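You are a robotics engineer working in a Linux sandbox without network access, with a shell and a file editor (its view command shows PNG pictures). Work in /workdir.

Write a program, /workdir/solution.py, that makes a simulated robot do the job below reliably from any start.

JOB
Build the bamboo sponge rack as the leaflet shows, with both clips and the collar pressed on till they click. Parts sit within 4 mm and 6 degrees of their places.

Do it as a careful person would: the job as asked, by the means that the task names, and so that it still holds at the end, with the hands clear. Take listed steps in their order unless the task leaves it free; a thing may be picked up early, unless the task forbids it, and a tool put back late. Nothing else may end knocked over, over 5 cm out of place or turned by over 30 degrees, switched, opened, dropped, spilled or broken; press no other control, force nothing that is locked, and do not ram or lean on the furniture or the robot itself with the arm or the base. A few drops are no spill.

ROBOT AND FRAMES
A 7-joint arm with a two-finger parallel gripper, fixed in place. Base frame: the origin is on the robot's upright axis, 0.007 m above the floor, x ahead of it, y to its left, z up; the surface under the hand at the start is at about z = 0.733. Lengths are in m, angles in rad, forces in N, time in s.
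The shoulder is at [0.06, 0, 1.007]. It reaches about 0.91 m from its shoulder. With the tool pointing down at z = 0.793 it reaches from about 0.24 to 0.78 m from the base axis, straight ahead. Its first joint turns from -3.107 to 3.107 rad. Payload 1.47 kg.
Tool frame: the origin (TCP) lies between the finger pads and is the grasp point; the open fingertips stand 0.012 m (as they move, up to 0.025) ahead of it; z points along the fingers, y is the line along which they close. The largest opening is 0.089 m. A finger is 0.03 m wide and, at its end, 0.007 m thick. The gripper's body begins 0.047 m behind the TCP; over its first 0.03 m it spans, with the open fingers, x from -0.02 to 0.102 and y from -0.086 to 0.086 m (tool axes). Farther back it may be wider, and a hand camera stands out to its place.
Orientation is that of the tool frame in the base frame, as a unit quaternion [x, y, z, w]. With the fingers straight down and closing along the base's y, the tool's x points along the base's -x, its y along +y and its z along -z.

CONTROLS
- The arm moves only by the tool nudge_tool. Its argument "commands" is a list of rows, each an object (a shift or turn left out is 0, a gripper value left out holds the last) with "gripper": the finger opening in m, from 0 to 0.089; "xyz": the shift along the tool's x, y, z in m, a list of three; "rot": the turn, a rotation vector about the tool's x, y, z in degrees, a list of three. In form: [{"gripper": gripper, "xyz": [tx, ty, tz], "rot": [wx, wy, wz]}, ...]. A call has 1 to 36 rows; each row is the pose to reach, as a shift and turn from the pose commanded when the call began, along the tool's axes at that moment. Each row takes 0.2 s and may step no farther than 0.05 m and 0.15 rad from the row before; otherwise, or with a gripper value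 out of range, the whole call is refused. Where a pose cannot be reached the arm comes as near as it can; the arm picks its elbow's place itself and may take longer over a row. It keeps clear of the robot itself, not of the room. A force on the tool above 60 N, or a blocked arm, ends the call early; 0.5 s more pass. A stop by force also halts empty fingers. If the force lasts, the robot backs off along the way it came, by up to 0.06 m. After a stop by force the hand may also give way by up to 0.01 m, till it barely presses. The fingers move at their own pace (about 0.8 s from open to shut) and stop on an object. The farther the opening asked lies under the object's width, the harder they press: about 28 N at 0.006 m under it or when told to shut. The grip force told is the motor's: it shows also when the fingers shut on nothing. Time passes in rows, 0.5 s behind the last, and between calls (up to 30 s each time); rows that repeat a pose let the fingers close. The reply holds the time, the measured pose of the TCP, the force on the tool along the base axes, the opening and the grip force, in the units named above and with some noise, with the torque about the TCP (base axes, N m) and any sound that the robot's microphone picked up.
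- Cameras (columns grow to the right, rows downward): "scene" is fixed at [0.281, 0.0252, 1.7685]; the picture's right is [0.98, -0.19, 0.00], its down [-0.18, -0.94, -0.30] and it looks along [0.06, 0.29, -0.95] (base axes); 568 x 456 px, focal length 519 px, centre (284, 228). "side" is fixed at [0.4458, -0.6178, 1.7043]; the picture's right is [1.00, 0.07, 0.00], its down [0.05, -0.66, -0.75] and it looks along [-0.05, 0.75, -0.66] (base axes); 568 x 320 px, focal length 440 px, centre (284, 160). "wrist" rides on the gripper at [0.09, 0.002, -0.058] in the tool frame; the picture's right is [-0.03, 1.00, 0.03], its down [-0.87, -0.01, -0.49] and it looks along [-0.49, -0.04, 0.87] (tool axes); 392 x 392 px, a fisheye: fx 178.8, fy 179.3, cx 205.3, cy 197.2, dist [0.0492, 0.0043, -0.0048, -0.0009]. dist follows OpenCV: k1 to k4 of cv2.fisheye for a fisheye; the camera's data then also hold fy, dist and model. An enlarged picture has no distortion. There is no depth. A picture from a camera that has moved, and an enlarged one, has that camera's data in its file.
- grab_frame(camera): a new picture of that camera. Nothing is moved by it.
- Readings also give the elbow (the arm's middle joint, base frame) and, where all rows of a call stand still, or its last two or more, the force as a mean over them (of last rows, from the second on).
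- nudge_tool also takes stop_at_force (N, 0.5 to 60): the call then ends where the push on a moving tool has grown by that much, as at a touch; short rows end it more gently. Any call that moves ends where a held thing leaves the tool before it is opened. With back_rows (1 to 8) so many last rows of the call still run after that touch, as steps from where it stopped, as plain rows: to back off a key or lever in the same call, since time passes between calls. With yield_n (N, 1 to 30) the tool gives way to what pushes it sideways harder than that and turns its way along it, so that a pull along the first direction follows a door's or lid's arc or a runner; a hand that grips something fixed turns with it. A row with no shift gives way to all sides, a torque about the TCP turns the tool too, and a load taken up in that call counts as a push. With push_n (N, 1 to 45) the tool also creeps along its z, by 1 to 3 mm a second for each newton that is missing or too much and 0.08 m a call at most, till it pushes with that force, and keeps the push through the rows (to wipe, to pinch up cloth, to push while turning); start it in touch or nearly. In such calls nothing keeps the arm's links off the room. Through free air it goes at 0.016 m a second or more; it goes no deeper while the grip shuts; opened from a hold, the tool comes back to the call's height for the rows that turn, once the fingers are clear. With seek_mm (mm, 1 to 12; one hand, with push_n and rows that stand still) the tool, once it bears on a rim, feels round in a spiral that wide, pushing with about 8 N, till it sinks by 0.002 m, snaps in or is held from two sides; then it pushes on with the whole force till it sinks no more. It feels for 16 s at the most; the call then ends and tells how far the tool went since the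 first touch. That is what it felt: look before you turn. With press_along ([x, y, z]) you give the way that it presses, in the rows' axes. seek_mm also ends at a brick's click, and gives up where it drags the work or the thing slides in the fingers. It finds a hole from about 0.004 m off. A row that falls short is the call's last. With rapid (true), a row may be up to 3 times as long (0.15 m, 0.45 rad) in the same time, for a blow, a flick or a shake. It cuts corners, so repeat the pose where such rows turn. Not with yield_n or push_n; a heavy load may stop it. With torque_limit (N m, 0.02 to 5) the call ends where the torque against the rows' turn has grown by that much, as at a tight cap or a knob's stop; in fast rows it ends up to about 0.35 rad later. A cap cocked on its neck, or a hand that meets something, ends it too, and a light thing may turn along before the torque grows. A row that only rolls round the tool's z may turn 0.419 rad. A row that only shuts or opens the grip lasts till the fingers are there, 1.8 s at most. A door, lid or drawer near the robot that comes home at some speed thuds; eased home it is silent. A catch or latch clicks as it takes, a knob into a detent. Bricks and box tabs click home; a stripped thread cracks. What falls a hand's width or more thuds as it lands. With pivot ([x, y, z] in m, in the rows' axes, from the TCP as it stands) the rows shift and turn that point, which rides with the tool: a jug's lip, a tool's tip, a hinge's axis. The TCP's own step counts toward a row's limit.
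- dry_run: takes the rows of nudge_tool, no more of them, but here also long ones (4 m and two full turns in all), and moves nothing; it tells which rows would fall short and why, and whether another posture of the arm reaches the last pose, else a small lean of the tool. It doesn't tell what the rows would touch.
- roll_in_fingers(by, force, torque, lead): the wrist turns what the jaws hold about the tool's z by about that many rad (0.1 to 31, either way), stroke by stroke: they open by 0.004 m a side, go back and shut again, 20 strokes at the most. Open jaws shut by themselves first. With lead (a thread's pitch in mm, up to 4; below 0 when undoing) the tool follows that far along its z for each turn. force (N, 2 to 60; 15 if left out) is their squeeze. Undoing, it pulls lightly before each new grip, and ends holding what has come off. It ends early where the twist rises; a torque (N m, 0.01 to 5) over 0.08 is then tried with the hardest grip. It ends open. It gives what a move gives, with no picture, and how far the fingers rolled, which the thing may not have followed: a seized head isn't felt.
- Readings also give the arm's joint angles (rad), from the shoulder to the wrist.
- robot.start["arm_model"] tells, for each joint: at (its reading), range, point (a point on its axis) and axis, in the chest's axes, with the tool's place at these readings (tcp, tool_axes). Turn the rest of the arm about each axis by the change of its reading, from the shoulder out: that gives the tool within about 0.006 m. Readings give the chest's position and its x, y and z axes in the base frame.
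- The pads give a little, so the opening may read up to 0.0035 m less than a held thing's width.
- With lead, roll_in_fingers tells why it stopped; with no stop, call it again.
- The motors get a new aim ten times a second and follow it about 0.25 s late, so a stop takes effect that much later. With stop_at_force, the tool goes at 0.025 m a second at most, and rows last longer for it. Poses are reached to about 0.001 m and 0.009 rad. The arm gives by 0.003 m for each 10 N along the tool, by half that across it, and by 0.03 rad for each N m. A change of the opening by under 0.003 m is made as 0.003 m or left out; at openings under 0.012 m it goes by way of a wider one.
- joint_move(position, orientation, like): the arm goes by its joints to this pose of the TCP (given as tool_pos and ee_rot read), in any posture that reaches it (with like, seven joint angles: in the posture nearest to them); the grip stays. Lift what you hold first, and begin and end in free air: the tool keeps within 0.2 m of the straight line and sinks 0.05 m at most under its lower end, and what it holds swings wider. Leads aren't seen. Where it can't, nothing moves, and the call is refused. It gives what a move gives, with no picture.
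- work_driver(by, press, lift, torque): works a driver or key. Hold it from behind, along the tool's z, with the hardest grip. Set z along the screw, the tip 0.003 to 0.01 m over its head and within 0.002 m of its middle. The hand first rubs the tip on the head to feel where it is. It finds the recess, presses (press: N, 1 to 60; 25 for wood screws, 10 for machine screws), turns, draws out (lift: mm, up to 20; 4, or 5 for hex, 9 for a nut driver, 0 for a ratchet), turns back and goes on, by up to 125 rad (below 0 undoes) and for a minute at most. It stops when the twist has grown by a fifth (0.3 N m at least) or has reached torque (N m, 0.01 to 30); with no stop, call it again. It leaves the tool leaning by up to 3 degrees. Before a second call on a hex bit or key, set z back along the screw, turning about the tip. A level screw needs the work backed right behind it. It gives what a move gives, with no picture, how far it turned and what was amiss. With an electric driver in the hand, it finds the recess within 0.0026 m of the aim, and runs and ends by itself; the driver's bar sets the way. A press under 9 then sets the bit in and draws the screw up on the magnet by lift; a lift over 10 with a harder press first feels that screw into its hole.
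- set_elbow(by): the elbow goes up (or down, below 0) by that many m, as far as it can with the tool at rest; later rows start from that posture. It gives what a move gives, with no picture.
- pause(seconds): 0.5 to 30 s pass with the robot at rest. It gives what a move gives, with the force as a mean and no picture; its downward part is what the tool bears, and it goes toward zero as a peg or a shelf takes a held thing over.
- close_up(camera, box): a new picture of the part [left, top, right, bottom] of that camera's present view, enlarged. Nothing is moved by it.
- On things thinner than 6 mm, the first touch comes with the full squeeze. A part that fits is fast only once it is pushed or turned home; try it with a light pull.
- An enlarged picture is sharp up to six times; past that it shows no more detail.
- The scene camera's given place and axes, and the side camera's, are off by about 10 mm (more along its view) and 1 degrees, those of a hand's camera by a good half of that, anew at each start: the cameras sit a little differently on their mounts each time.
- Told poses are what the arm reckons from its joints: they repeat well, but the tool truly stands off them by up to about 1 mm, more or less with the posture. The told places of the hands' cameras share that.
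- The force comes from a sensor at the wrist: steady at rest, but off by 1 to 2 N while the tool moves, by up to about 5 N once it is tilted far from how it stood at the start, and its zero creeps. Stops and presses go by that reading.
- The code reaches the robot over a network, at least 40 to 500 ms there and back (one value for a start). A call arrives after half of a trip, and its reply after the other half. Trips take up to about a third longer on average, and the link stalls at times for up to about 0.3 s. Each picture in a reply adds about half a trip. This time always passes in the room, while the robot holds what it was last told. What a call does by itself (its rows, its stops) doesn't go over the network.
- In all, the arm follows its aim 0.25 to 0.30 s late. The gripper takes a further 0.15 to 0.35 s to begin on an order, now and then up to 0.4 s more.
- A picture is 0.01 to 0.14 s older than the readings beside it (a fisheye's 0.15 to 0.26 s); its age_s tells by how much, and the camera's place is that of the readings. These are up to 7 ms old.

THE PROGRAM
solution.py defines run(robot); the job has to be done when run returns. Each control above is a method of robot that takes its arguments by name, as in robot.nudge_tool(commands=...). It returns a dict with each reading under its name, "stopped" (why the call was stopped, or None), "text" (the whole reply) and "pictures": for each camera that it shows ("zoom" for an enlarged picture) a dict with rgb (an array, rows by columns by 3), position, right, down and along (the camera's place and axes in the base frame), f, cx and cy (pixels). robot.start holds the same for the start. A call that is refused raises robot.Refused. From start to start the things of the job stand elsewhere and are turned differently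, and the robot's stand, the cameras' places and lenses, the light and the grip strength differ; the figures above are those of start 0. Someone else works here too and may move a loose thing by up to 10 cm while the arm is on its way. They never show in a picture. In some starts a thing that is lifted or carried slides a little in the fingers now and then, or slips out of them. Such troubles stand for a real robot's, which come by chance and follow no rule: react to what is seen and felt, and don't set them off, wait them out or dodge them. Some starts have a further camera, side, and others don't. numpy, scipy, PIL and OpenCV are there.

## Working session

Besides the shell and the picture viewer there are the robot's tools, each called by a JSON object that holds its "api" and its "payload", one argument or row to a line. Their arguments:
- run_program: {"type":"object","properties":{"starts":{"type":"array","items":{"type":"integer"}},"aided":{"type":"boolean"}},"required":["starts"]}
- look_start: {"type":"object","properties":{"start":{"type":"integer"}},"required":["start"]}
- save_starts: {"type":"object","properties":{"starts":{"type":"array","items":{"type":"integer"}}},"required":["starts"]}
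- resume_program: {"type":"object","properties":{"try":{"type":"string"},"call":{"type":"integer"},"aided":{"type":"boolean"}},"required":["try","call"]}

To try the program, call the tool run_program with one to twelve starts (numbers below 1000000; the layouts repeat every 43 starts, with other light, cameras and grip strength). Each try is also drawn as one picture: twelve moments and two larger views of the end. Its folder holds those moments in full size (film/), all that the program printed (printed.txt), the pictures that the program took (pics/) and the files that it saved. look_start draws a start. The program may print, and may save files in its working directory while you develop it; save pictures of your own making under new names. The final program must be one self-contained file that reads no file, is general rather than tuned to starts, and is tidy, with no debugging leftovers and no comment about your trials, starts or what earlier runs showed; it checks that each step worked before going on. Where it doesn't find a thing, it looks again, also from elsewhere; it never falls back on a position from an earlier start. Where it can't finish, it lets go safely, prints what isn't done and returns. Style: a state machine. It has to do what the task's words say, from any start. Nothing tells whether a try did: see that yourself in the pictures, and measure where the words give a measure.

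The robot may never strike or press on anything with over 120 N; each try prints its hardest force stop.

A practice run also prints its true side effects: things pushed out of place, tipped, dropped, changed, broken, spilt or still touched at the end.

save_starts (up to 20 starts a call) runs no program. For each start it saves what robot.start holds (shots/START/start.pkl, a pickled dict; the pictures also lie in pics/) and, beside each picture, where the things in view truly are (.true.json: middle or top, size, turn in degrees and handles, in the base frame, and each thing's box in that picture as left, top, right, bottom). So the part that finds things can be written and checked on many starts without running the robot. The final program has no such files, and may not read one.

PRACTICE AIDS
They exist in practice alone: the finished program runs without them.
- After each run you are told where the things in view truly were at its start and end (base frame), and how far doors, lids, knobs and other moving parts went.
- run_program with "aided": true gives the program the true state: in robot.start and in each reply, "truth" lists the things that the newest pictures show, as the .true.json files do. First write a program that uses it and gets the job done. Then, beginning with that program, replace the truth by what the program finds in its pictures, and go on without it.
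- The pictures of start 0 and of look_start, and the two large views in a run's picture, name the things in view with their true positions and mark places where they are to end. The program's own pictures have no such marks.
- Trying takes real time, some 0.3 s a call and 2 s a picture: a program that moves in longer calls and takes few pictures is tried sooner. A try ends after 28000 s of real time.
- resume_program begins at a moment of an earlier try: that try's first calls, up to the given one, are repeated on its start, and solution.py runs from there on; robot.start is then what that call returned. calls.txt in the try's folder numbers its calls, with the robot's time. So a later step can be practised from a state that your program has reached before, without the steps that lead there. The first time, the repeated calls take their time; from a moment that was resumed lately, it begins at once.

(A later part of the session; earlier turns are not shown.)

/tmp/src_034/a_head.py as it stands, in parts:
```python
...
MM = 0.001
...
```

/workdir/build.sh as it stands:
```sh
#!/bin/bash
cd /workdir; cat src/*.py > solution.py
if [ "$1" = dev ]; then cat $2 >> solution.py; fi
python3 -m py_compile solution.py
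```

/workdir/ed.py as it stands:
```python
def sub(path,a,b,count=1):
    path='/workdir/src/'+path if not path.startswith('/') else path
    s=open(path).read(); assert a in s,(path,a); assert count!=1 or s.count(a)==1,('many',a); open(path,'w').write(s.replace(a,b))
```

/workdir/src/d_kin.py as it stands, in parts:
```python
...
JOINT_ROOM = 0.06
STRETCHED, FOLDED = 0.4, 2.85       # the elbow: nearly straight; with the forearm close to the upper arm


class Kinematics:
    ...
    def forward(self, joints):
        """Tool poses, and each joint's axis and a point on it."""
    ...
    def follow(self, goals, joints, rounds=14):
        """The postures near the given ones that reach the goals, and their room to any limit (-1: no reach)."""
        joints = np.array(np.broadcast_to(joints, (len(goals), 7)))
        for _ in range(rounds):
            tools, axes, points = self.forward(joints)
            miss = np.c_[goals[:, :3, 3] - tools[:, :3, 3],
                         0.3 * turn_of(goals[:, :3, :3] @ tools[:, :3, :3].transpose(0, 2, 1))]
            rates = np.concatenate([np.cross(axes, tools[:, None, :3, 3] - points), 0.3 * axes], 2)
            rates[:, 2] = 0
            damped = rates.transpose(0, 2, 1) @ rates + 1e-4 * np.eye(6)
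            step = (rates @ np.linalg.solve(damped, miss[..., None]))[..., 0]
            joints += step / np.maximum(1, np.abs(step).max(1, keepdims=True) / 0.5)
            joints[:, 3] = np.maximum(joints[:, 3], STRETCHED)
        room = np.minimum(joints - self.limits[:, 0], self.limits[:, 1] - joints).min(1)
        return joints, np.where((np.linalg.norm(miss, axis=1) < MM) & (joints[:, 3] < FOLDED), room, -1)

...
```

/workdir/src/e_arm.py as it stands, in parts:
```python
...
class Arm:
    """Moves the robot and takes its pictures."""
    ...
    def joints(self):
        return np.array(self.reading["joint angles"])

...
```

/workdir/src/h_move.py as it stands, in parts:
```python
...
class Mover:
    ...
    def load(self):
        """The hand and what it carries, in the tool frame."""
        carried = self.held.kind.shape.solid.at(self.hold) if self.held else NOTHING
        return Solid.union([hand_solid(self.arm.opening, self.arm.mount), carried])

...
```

```bash
cd /workdir && cat src/i_grasp.py
```

```text
# ----------------------------------------------------------------------------------------- grasps

HOVER = 0.055       # the hand looks at a part from at least this far over its grasp
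STEEPEST = np.radians(62)
FAR = 0.69          # from the shoulder; a little beyond this the hand cannot point straight down
AWKWARD = 8         # the cost of a move that is better made in two
SHALLOW_BITES = (8 * MM, 3.5 * MM, 1 * MM)
PLAYS = (16 * MM, 10 * MM, 6 * MM)      # how much wider than a part the fingers open; they let go by the least
CALLIPER_PLAY = 22 * MM

Pick = namedtuple("Pick", "cost tool hold width")
Plan = namedtuple("Plan", "cost part grasp hold width opening goal seat", defaults=[None] * 7)
Plan.__doc__ = "A move: grasp is the tool's pose on the lying part, hold the part's pose in the shut fingers."
COST = operator.attrgetter("cost")


def way_out(tool):
    """The way up between the fingers."""
    return unit(Z - tool[2, 1] * tool[:3, 1])


def lean_of(tools):
    return np.arccos(np.clip(-tools[..., 2, 2], -1, 1))


class Planner:
    """Chooses grasps that leave the hand room both where a part lies and where it is to go."""

    def __init__(self, arm, world):
        self.arm, self.world = arm, world
        self.hand = functools.cache(functools.partial(hand_solid, mount=arm.mount))
        self.column = Solid([pose(arm.kinematics.shoulder - 0.2 * Z)], [(0.12, 0.12, 0.32)])

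    def above(self, tool, rise):
        """The pose that far out of a grasp; at the end of its reach the hand leans in."""
        inward = unit((self.arm.kinematics.shoulder - tool[:3, 3]) * (1, 1, 0))
        poses = np.array([turned(shifted(tool, rise * way_out(tool)), lean * np.cross(Z, inward))
                          for lean in (0, 0.05, 0.1, 0.2, 0.3)])
        return poses[np.argmax(self.arm.kinematics.solve(poses)[1] > JOINT_ROOM)]

    def hover(self, tool, part):
        """The pose over a grasp in which the fingers are clear of the part."""
        for rise in np.arange(HOVER, 0.26, 0.02):
            if self.hand(0.0).at(shifted(tool, rise * way_out(tool))).gap(part.solid) > 0.015:
                break
        return self.above(tool, rise)

    def _picks(self, part):
        """The tool's poses for taking the part, each as deep as the floor allows.

        Far out the hand may also cant toward the robot; the squeeze then squares the part in the fingers.
        """
        kind, inward = part.kind, (self.arm.kinematics.shoulder - part.pose[:3, 3]) * (1, 1, 0)
        cants = (0, 0.07, 0.15) if np.linalg.norm(inward) > FAR and kind.spin is None else (0,)
        for pinch, side, degrees, cant in itertools.product(kind.pinches, (1, -1), range(-60, 61, 15), cants):
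            across, lean = side * part.pose[:3, :3] @ pinch.axis, np.radians(degrees)
            up = unit(Z - across[2] * across)
            along = np.sin(lean) * np.cross(across, up) - np.cos(lean) * up
            if -along[2] < np.cos(STEEPEST):
                continue
            point = carry(part.pose, pinch.point)
            canted = turned(np.eye(4), cant * np.sign(inward @ across) * np.cross(up, across), point)
            tool = canted @ pose(point + (kind.bite - fingertip(pinch.width)) * along,
                                 np.array([np.cross(across, along), across, along]).T)
            least = max(0.0, MM - self.hand(pinch.width).at(tool).gap(self.world.slabs)) / up[2]
            blind = unit(part.pose[:3, :3] @ (pinch.point * (1, 1, 0))) @ tool[:3, 0] > 0.3
            full = kind.bite * np.cos(lean) + 0.015 * abs(np.sin(lean))
            for depth in [full - least] + [depth for depth in SHALLOW_BITES if depth < full - least - 1.5 * MM]:
                if depth > 0:
                    weak = (full - depth) / 0.01 + 3 * np.exp(-depth / 0.002)
                    cost = pinch.cost + 2 * lean_of(tool) ** 2 + weak + 2 * blind + 8 * cant ** 0.5
                    raised = shifted(tool, (full - depth) * up)
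                    yield Pick(cost, raised, inverse(raised) @ canted @ part.pose, pinch.width)

    def _postures(self, tools, rise):
        """Postures for the poses, and their room there and `rise` above."""
        joints, room = self.arm.kinematics.solve(tools)
        return joints, np.minimum(room, self.arm.kinematics.follow(shifted(tools, rise * Z), joints, 6)[1])

    def _crowding(self, tool, joints, width, clutter, plays=PLAYS):
        """The cost of what stands near the hand on its way to a pose, and the best opening for that way."""
        limbs = limb_solid(self.arm.kinematics.forward(joints[None])[2][0])
        if limbs.gap(clutter) < 0.01 or self.hand(width).at(tool).gap(self.column) < 0:
            return np.inf, width
        options = []
        for rank, play in enumerate(plays):
            hand = self.hand(width + play)
            way = Solid.union([hand.at(shifted(tool, rise * way_out(tool))) for rise in (0, 0.03, 0.06, 0.09, 0.12)])
            gap = way.gap(clutter, 0.007)
            clear = gap > MM and hand.at(tool).gap(self.world.slabs) > 0
            options.append((0.6 * rank + 3 * (1 - gap / 0.007) ** 2 if clear else np.inf, width + play))
            if options[-1][0] < 0.6 * (rank + 1):
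                break
        return min(options)

    def plan(self, part, goals, seat=None):
        """The best way to bring the part to one of the goals, or None. After a failure it tries other grasps."""
        kind, clutter = part.kind, self.world.clutter(but=[part])
        picks = list(self._picks(part))
        if not picks or not goals:
            return None
        pick_tools = np.array([pick.tool for pick in picks])
        pick_joints, pick_room = self._postures(pick_tools, HOVER)
        tools = np.array(goals) @ np.linalg.inv([[pick.hold] for pick in picks])
        costs = np.array([[pick.cost] for pick in picks]) + (12 if kind.clicks else 4) * lean_of(tools) ** 2
        costs += np.random.default_rng(part.failures).uniform(0, 3 * part.failures, (len(picks), 1))
        costs[(lean_of(tools) > STEEPEST) | (pick_room < JOINT_ROOM)[:, None]] = np.inf

        @functools.cache
        def at_pick(number):
            _, tool, _, width = picks[number]
            shut = self.hand(width).at(tool).gap(clutter, 0.005)
            if shut < 0 or self.hand(width + 4 * MM).at(tool).gap(part.solid, 0.004) < 0.8 * MM:
                return np.inf, width
            cost, opening = self._crowding(tool, pick_joints[number], width, clutter)
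            return cost + 3 * (1 - shut / 0.005) ** 2, opening

        best = Plan(np.inf)
        order = np.argsort(costs, axis=None)[:np.isfinite(costs).sum()]
        while len(order) and costs.flat[order[0]] < best.cost:
            batch, order = np.unravel_index(order[:60], costs.shape), order[60:]
            for i, j, joints, room in zip(*batch, *self._postures(tools[batch], HOVER)):
                cost = costs[i, j] + 0.1 * np.abs(joints - pick_joints[i]).max()
                cost += abs(joints[2]) + abs(pick_joints[i, 2]) + 3 * max(0, 0.3 - min(room, pick_room[i]))
                if room > JOINT_ROOM and cost < best.cost and cost + at_pick(i)[0] < best.cost:
                    crowding, _ = self._crowding(tools[i, j], joints, picks[i].width, clutter, PLAYS[-1:])
                    plan = Plan(cost + at_pick(i)[0] + crowding, part, inverse(part.pose) @ pick_tools[i],
                                picks[i].hold, picks[i].width, at_pick(i)[1], goals[j], seat)
                    best = min(best, plan, key=COST)
        return best if best.part else None

    def to_seat(self, part, seat):
        return self.plan(part, [self.world.rack @ seat.place @ like for like in part.kind.likes], seat)

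    def free_places(self, part, turns, height=0):
        """Poses on or over bare spots of the board in easy reach, with the part turned from upright as given."""
        world, shape = self.world, part.kind.shape
        clutter = Solid.union([world.clutter(but=[part]), world.site])
        spots = [world.spot(x, y, height) for x in range(-360, 361, 30) for y in range(-120, 141, 20)]

        def merit(spot):
            room = Solid([pose(spot)], [(MM, MM, 0.2)]).gap(clutter, 0.07)
            return room - 0.2 * abs(np.linalg.norm((spot - self.arm.kinematics.shoulder)[:2]) - 0.48)

        places, footing = [], np.clip(1.2 * shape.corners, -0.065, 0.065)
        for spot in sorted(spots, key=merit, reverse=True):
            if len(places) < 40 and all(np.linalg.norm((place[:3, 3] - spot)[:2]) > 0.05 for place in places):
                for attitude in itertools.chain(*[yawed(turn, range(0, 360, 30)) for turn in turns]):
                    place = shifted(attitude, spot - carry(attitude, shape.corners)[:, 2].min() * Z)
                    on_board = np.abs(world.floor(carry(place, footing)) - world.level).max() < MM
                    if on_board and shape.solid.at(place).gap(clutter) > 0.008:
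                        places.append(place)
        return places

    def to_regrasp(self, part, seat, most):
        """A way to set the part down so that a second grasp can seat it, for less than `most` in all; or None."""
        for turns in ([0 * X], part.kind.halfway):
            places = self.free_places(part, turns)
            for _ in range(5):
                plan = self.plan(part, places)
                if plan is None or plan.cost > most:
                    break
                with self.world.imagined():
                    part.pose = self.world.laid(part.kind, plan.goal)
                    second = self.to_seat(part, seat)
                if second and plan.cost + second.cost < most:
                    return plan
                places = [place for place in places if place is not plan.goal]
        return None

    def to_aside(self, part):
        """A way to set the part down elsewhere, upright if that can be and on the stands if it must, or None."""
        up = part.pose[2, :3] * (np.abs(part.pose[2, :3]) == np.abs(part.pose[2, :3]).max())
        for height in (0, 26):
            places = self.free_places(part, [0 * X, turn_onto(up + 1e-6 * X, Z)], height)
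            if plan := self.plan(part, [place for place in places if distance(place, part.pose) > 0.08]):
                return plan
        return None

    def has_room(self, tool, part):
        """Tells whether the shut hand can come down on a part in this pose."""
        (joints,), (room,) = self._postures(tool[None], 0.03)
        return room > JOINT_ROOM and self._crowding(tool, joints, 0.0, self.world.clutter(but=[part]), [0])[0] < np.inf

    def _touches(self, part):
        """The poses in which the shut hand can lie on top of the part, the upright ones first."""
        top = np.append(part.pose[:2, 3], part.solid.corners()[:, 2].max())
        x, y, _ = self.arm.kinematics.shoulder - top
        for cant, yaw in itertools.product((0, 0.25, -0.25, 0.5, -0.5), range(0, 360, 30)):
            tip = pose(top, pointing_down(np.arctan2(y, x) + np.radians(yaw))) @ pose(turn=cant * X)
            tool = shifted(tip @ pose(-fingertip(0) * Z), 7 * MM * abs(cant) * Z)
            if self.has_room(tool, part):
                yield tool

    def to_drag(self, part):
        """A way to slide a low part, under the fingertips, to where the fingers can get round it; or None."""
        world, heights = self.world, part.solid.corners()[:, 2]
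        steps = [slab for slab in world.slabs if slab.corners()[:, 2].max() > heights.min() + 4 * MM]
        walls = Solid.union([world.clutter(but=[part]), *steps])

        def gap(way):
            return part.solid.at(pose(way)).gap(walls, 0.03)

        ways = [length * turn[:3, 0] for length in (0.02, 0.04, 0.07) for turn in turns_about(Z, range(0, 360, 20))]
        ways = [way for way in ways if min(gap(share * way) for share in (0.25, 0.5, 0.75, 1)) > 0]
        touches = list(self._touches(part)) if np.ptp(heights) < 0.025 else []
        for way in sorted(ways, key=gap, reverse=True):
            tool = next((tool for tool in touches if self.has_room(shifted(tool, way), part)), None)
            with world.imagined():
                part.pose = goal = shifted(part.pose, way)
                free = tool is not None and self.to_aside(part)
            if free:
                return Plan(0.0, part, inverse(part.pose) @ tool, inverse(tool) @ part.pose, 0.0, 0.0, goal)
        return None

    def to_free(self, parts):
        """A way to bring one of the parts out into the open, or None."""
        return next(filter(None, itertools.chain(map(self.to_aside, parts), map(self.to_drag, parts))), None)

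    def to_fill(self, seat, parts):
        """The best next move toward filling the seat with one of the parts, or None."""
        def best(way, *limit):
            plans = [plan for part in parts if part.kind is seat.kind and (plan := way(part, seat, *limit))]
            return min(plans, key=lambda plan: plan.cost + 10 * distance(plan.part.pose, plan.goal), default=None)

        direct = best(self.to_seat)
        if direct and direct.cost < AWKWARD:
            return direct
        return best(self.to_regrasp, direct.cost - 2 if direct else np.inf) or direct

    def calliper(self, side):
        """A pose and an opening that just span one end of the rack, from the rail's cap to inside the clip or panel.

        The hand slants outward, so that one finger reaches down to the cap and the other stays over the rail.
        """
        world = self.world
        clip, place = world.clips[side > 0], world.rack @ world.rail.place
        x, _, z = np.abs((clip.place - world.rail.place)[:3, 3]) / (world.scale * MM)
        edge = (x - 9.15, 0, z + 7.7) if world.occupant(clip) else (x - 5, 0, z)
        outer, inner = carry(place, np.array([(RAIL_END, 0, 3), edge]) * (side, 1, 1) * world.scale * MM)
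        clutter = world.clutter(but=[world.rail.part, world.occupant(clip), clip.on[0].part])
        for lean, yaw in itertools.product((0, 0.2, -0.2, 0.4, -0.4), (QUARTER, -QUARTER)):
            tip = pose(outer, (place @ pose(turn=side * 0.26 * Y))[:3, :3] @ pointing_down(yaw, lean))
            span = carry(inverse(tip), inner)[1]
            tool = tip @ pose((0, span / 2, 1.7 * MM - fingertip(abs(span))))
            (joints,), (room,) = self._postures(tool[None], HOVER)
            if room > JOINT_ROOM and self._crowding(tool, joints, abs(span), clutter, [CALLIPER_PLAY])[0] < np.inf:
                return tool, abs(span)
        return None, 0.0

    def fingertips_on(self, part, like):
        """The upright pose, facing like another, in which the fingertips lie on a part for pressing it."""
        rise = part.kind.shape.corners[:, 2].max() + fingertip(part.kind.press_opening * self.world.scale)
        return pose(part.pose[:3, 3] + rise * Z, turned(like, turn_onto(like[:3, 2], -Z))[:3, :3])

    def hemmed_in(self):
        """The parts that the growing rack would leave little room to take when their turn comes."""
        world, parts = self.world, []
        with world.imagined():
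            for seat in world.open_seats():
                spare = [part for part in world.loose() if part.kind is seat.kind]
                if spare:
                    part = max(spare, key=lambda part: part.solid.gap(world.site, 0.12))
                    if part.solid.gap(world.site, 0.12) < 0.12 and seat is not world.seats[0]:
                        plan = self.to_fill(seat, [part])
                        if plan is None or plan.cost > AWKWARD:
                            parts.append(part)
                    world.fill(seat, part)
        return parts

    def next_move(self, seat):
        """What to do next: clear the base, fill the seat, or make room about its part.

        Of like parts, one that has fallen over goes in first, at the outermost seat: the hand has room to lean there.
        """
        world = self.world
        on_site = [part for part in world.loose() if part.solid.gap(world.site) < 0]
        wanted = on_site or [part for part in world.loose() if part.kind is seat.kind]
        fallen = [part for part in wanted if part.pose[2, 2] < 0.5]
        outermost = [other for other in world.open_seats() if other.kind is seat.kind][-1]
        crowd = [other for other in world.loose()
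                 if any(other is not part and other.solid.gap(part.solid, 0.04) < 0.04 for part in wanted)]
        return self.to_fill(outermost, fallen) or self.to_fill(seat, wanted) or self.to_free(on_site + crowd + wanted)
```

```bash
cd /workdir && cat > /tmp/dev_probe.py <<'EOF'


def run(robot):
    np.set_printoptions(precision=2, suppress=True, linewidth=170)
    arm = Arm(robot); K = arm.kinematics; out = open('log.txt', 'w')
    def go(j):
        j = np.array(j, float)
        T = K.forward(j[None])[0][0]
        if T[2, 3] < .95: return 'low'
        try: r = robot.joint_move(position=T[:3, 3].tolist(), like=j.tolist(), orientation=Rotation.from_matrix(T[:3, :3]).as_quat().tolist()); arm.aim = T; return f"ok{np.abs(np.array(r['joint angles']) - j).max():.2f}{r['stopped'] or ''}"
        except robot.Refused as e:
            return 'REF'
    for j1 in (1.5, 1.0, 0.5, 0, -0.5, -1.08, -1.5):
        res = [go([j1, -.3, 0, 2.0, 0, 1.0, -1.5])]
        for j2 in (-.5, -.6, -.7, -.8, -.9):
            res.append(f'{j2}:' + go([j1, j2, 0, 2.2, 0, 0.9, -1.5]))
        print(j1, *res, file=out, flush=True)
        res = []
        for j4 in (2.5, 2.6, 2.7, 2.8, 2.9, 3.0):
            res.append(f'{j4}:' + go([j1, -.55, 0, j4, 0, -0.2, -1.5]))
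        print('   j4', *res, file=out, flush=True)
EOF
./build.sh dev /tmp/dev_probe.py; python3 - <<'EOF'
import pickle
s=pickle.load(open('/workdir/shots/0/start.pkl','rb'))
print(s['arm_model'])
EOF
```

```text
{'at': [1.33989, -0.24033, 0.03526, 1.93574, 0.00803, 1.44566, -1.76837], 'range': [[-3.05433, 3.05433], [-2.02458, 2.05949], [-3.05433, 3.05433], [-0.05236, 3.15905], [-3.05433, 3.05433], [-1.65806, 3.10669], [-3.05433, 3.05433]], 'point': [[0.06, 0.0, 0.0], [0.06, 0.0, 0.0], [0.044, -0.0679, 0.2846], [0.0539, -0.0179, 0.2971], [0.1219, 0.3249, 0.3314], [0.1219, 0.3249, 0.3314], [0.1369, 0.3995, 0.2344]], 'axis': [[0.0, 0.0, 1.0], [-0.9735, 0.2289, 0.0], [-0.0545, -0.2318, 0.9712], [-0.9807, 0.1954, -0.0084], [0.1949, 0.9729, -0.1243], [-0.9805, 0.1963, -0.0004], [0.0005, 0.0003, -1.0]], 'slides': [False, False, False, False, False, False, False], 'tcp': [0.1369, 0.3995, 0.0846], 'tool_axes': [[-1.0, 0.0001, -0.0005], [0.0001, 1.0, 0.0003], [0.0005, 0.0003, -1.0]]}
```

{"api": "run_program", "payload": {
  "starts": [66]
}}

```text
start 66: the program ran to its end; ended at 116 s after 86 calls; force stops 0; side effects: none; picture: runs/044_start66/film.png
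truly, at the start (base frame, m): end panel middle [0.554, -0.138, 0.819], turned 94.0 degrees; end panel middle [0.552, -0.163, 0.819], turned 96.0 degrees; slat middle [0.594, 0.193, 0.762], turned -92.0 degrees; slat middle [0.457, 0.294, 0.762], turned -174.0 degrees; slat middle [0.431, 0.485, 0.757], turned 153.0 degrees; slat middle [0.448, 0.375, 0.762], turned -174.0 degrees; cloth rail middle [0.444, 0.416, 0.76], turned -174.0 degrees; brush holder middle [0.639, -0.252, 0.797], turned -158.0 degrees; scourer holder middle [0.522, -0.29, 0.772], turned 0.0 degrees; rail clip middle [0.373, -0.127, 0.759], turned 57.0 degrees; rail clip middle [0.341, -0.222, 0.749], turned 175.0 degrees; brush collar middle [0.56, -0.201, 0.76], turned -12.0 degrees
truly, at the end (base frame, m): end panel middle [0.554, -0.138, 0.819], turned 94.0 degrees; end panel middle [0.552, -0.163, 0.819], turned 96.0 degrees; slat middle [0.594, 0.193, 0.762], turned -92.0 degrees; slat middle [0.457, 0.294, 0.762], turned -174.0 degrees; slat middle [0.431, 0.485, 0.757], turned 153.0 degrees; slat middle [0.448, 0.375, 0.762], turned -174.0 degrees; cloth rail middle [0.444, 0.416, 0.76], turned -174.0 degrees; brush holder middle [0.639, -0.252, 0.797], turned -158.0 degrees; scourer holder middle [0.522, -0.29, 0.772], turned 0.0 degrees; rail clip middle [0.373, -0.127, 0.759], turned 57.0 degrees; rail clip middle [0.341, -0.222, 0.749], turned 175.0 degrees; brush collar middle [0.56, -0.201, 0.76], turned -12.0 degrees
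```

```bash
cd /workdir && cat runs/044*/log.txt
```

```text
1.5 ok0.03 -0.5:ok0.03 -0.6:ok0.01 -0.7:ok0.01 -0.8:ok0.02 -0.9:ok0.02
   j4 2.5:ok0.68 2.6:ok0.10 2.7:ok0.09 2.8:ok0.07 2.9:ok0.06 3.0:ok0.05
1.0 ok0.02 -0.5:ok0.01 -0.6:ok0.01 -0.7:ok0.01 -0.8:ok0.01 -0.9:ok0.01
   j4 2.5:ok0.41 2.6:ok0.40 2.7:ok0.39 2.8:ok0.02 2.9:ok0.04 3.0:ok0.05
0.5 ok0.00 -0.5:ok0.00 -0.6:ok0.00 -0.7:ok0.00 -0.8:ok0.01 -0.9:ok0.01
   j4 2.5:ok0.47 2.6:ok0.47 2.7:ok0.06 2.8:ok0.05 2.9:ok0.04 3.0:ok0.02
0 ok0.02 -0.5:ok0.02 -0.6:ok0.02 -0.7:ok0.02 -0.8:ok0.01 -0.9:ok0.01
   j4 2.5:ok0.45 2.6:ok0.46 2.7:ok0.04 2.8:ok0.05 2.9:ok0.06 3.0:ok0.08
-0.5 ok0.02 -0.5:ok0.02 -0.6:ok0.02 -0.7:ok0.01 -0.8:REF -0.9:REF
   j4 2.5:ok0.40 2.6:ok0.42 2.7:ok0.43 2.8:ok0.04 2.9:ok0.05 3.0:ok0.07
-1.08 ok0.04 -0.5:ok0.00 -0.6:ok0.03 -0.7:ok0.02 -0.8:REF -0.9:REF
   j4 2.5:ok0.55 2.6:ok0.13 2.7:ok0.14 2.8:ok0.15 2.9:ok0.16 3.0:ok0.18
-1.5 ok0.02 -0.5:ok0.03 -0.6:ok0.04 -0.7:REF -0.8:REF -0.9:REF
   j4 2.5:ok0.44 2.6:ok0.43 2.7:ok0.15 2.8:ok0.13 2.9:ok0.13 3.0:ok0.12
```

```bash
cd /workdir && PYTHONPATH=. python3 - <<'EOF'
from ed import sub
sub('d_kin.py', """STRETCHED, FOLDED = 0.4, 2.85       # the elbow: nearly straight; with the forearm close to the upper arm
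""", """STRETCHED = 0.4         # the elbow is then nearly straight
LEANING_BACK = -0.62    # turned to the right, the upper arm is then close to the robot's post
""")
sub('d_kin.py', """        return joints, np.where((np.linalg.norm(miss, axis=1) < MM) & (joints[:, 3] < FOLDED), room, -1)""",
"""        clear = (joints[:, 0] > 0) | (joints[:, 1] > LEANING_BACK)
        return joints, np.where((np.linalg.norm(miss, axis=1) < MM) & clear, room, -1)""")
EOF
./build.sh dev dev_log.py; cat tp.py; nproc
```

```text
"""offline planner test on true layouts"""
import os; os.environ['OMP_NUM_THREADS']=os.environ['OPENBLAS_NUM_THREADS']='1'
from off import *
class FakeRobot:
    def __init__(s,st): s.start=st
    def grab_frame(s,camera): return s.start
def true_world(n):
    for m in (n,n+43):
        s,T=tab.truth(m)
        if len(T)>=14: break
    b=tab.base_of(T); p=[t for t in T if t['name']=='end panel'][0]; sc=p['size'][2]/.140
    W=World(pose([*b['centre'][:2],b['foot_top_z'][0]],np.radians(b['yaw'])*Z),sc)
    W.leaflet=leaflet_shape().done(1).solid.at(W.rack@pose((0,.215,-.003)))
    for t in T:
        if t['name'] in W.kinds:
            k=W.kinds[t['name']]; P=pose(t['centre'],np.radians(t['yaw'])*Z)
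            if t['tilt'] and t['tilt']>60 and k.name!='cloth rail': P=P@pose(turn=QUARTER*X)
            if W.lost(k): W.lost(k)[0].pose=W.laid(k,P)
    if n==16:
        from sv import getv
        W=getv('019_start16',17)[2]
        for p in W.parts:
            if p.kind.name=='rail clip': p.pose=pose(p.pose[:3,3],np.arctan2(-p.pose[0,1],p.pose[1,1])*Z)
    return s,W
def one(n):
    s,W=true_world(n); arm=Arm(FakeRobot(s)); P=Planner(arm,W); o=f'{n}:'; t=time.time(); M=Mover(arm,W)
    def route(x):
        try:
            T=x.part.pose@x.grasp; H=P.hover(T,x.part); (j,),_=arm.kinematics.solve(H[None])
            M._route(H,j,hand_solid(x.opening,arm.mount))
            T=shifted(T,0.03*Z); (j,),_=arm.kinematics.solve(T[None]); arm.aim=T; arm.reading={'joint angles':j,'grip_width':x.width}
            M.held,M.hold=x.part,x.hold
            H=shifted(x.goal,(x.part.kind.entry+.025)*Z)@inverse(x.hold); (j,),_=arm.kinematics.solve(H[None]); M._route(H,j,M.load()); r=''
        except Trouble: r=' NOROUTE'+('held' if M.held else '')
        M.held=None; x.part.pose=x.goal; H=P.hover(x.goal@inverse(x.hold),x.part); (j,),_=arm.kinematics.solve(H[None]); arm.aim=H; arm.reading={'joint angles':j,'grip_width':x.width+.006}
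        return r
    def say(x):
        a,b=[np.degrees(lean_of(T@inverse(x.hold))) for T in (x.part.pose,x.goal)]; k=x.part.kind
        o=f" {'' if x.seat else 'ASIDE '}{k.name[-4:]} {x.cost:.1f}"+(f" L{a:.0f}/{b:.0f}" if max(a,b)>3 else '')+(f" p{(x.opening-x.width)*1e3:.0f}" if x.opening-x.width<.015 else '')+(f" w{x.width*1e3:.0f}" if abs(x.width-k.pinches[0].width)>.002 else '')+','
        r=route(x); return o+r if x.cost>4 or r or not x.seat else ''
    for p in P.hemmed_in():
        x=P.to_aside(p); o+=' EARLY'+(say(x) if x else ' none')
    for seat in W.seats:
        if not [p for p in W.loose() if p.kind is seat.kind]: o+=f' [{seat.kind.name} unseen]'; continue
        for _ in range(4):
            x=P.next_move(seat)
            if not x: o+=f' FAIL({seat.kind.name})'; break
            o+=say(x)
            if x.seat: seat.part=x.part; break
    return o+f' {time.time()-t:.0f}s'
if __name__=='__main__':
    from multiprocessing import Pool
    with Pool(2) as p:
        for o in p.imap(one,list(map(int,sys.argv[1:])) or range(20)): print(o,flush=True)
2
```

```bash
cd /workdir && timeout 570 python3 tp.py $(seq 0 31) 2>&1 | cut -c1-230
```

```text
0: slat 4.1, 12s
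1: 10s
2: EARLY ASIDE clip 1.6 p10 w18, 13s
3: 11s
4: 10s
5: 10s
6: 10s
7: 9s
8: 10s
9: 11s
10: EARLY ASIDE clip 0.9 w18, 11s
11: 11s
12: 10s
13: 10s
14: 12s
15: 10s
16: EARLY ASIDE slat 8.3 L15/15 p6 w21, ASIDE slat 6.9 L45/45 w21, ASIDE slat 6.8 L45/45 w21, slat 4.4 L60/30, 17s
17: 10s
18: EARLY ASIDE slat 2.3 p6, 17s
19: slat 4.6, 14s
20: 10s
21: 10s
22: 11s
23: clip 8.2 L60/30 w18, 13s
24: 11s
25: 11s
26: slat 5.8 p6, 15s
27: 11s
28: 10s
29: clip 5.0 L15/15 p6 w18, 10s
30: slat 4.2 p6, 15s
31: 10s
```

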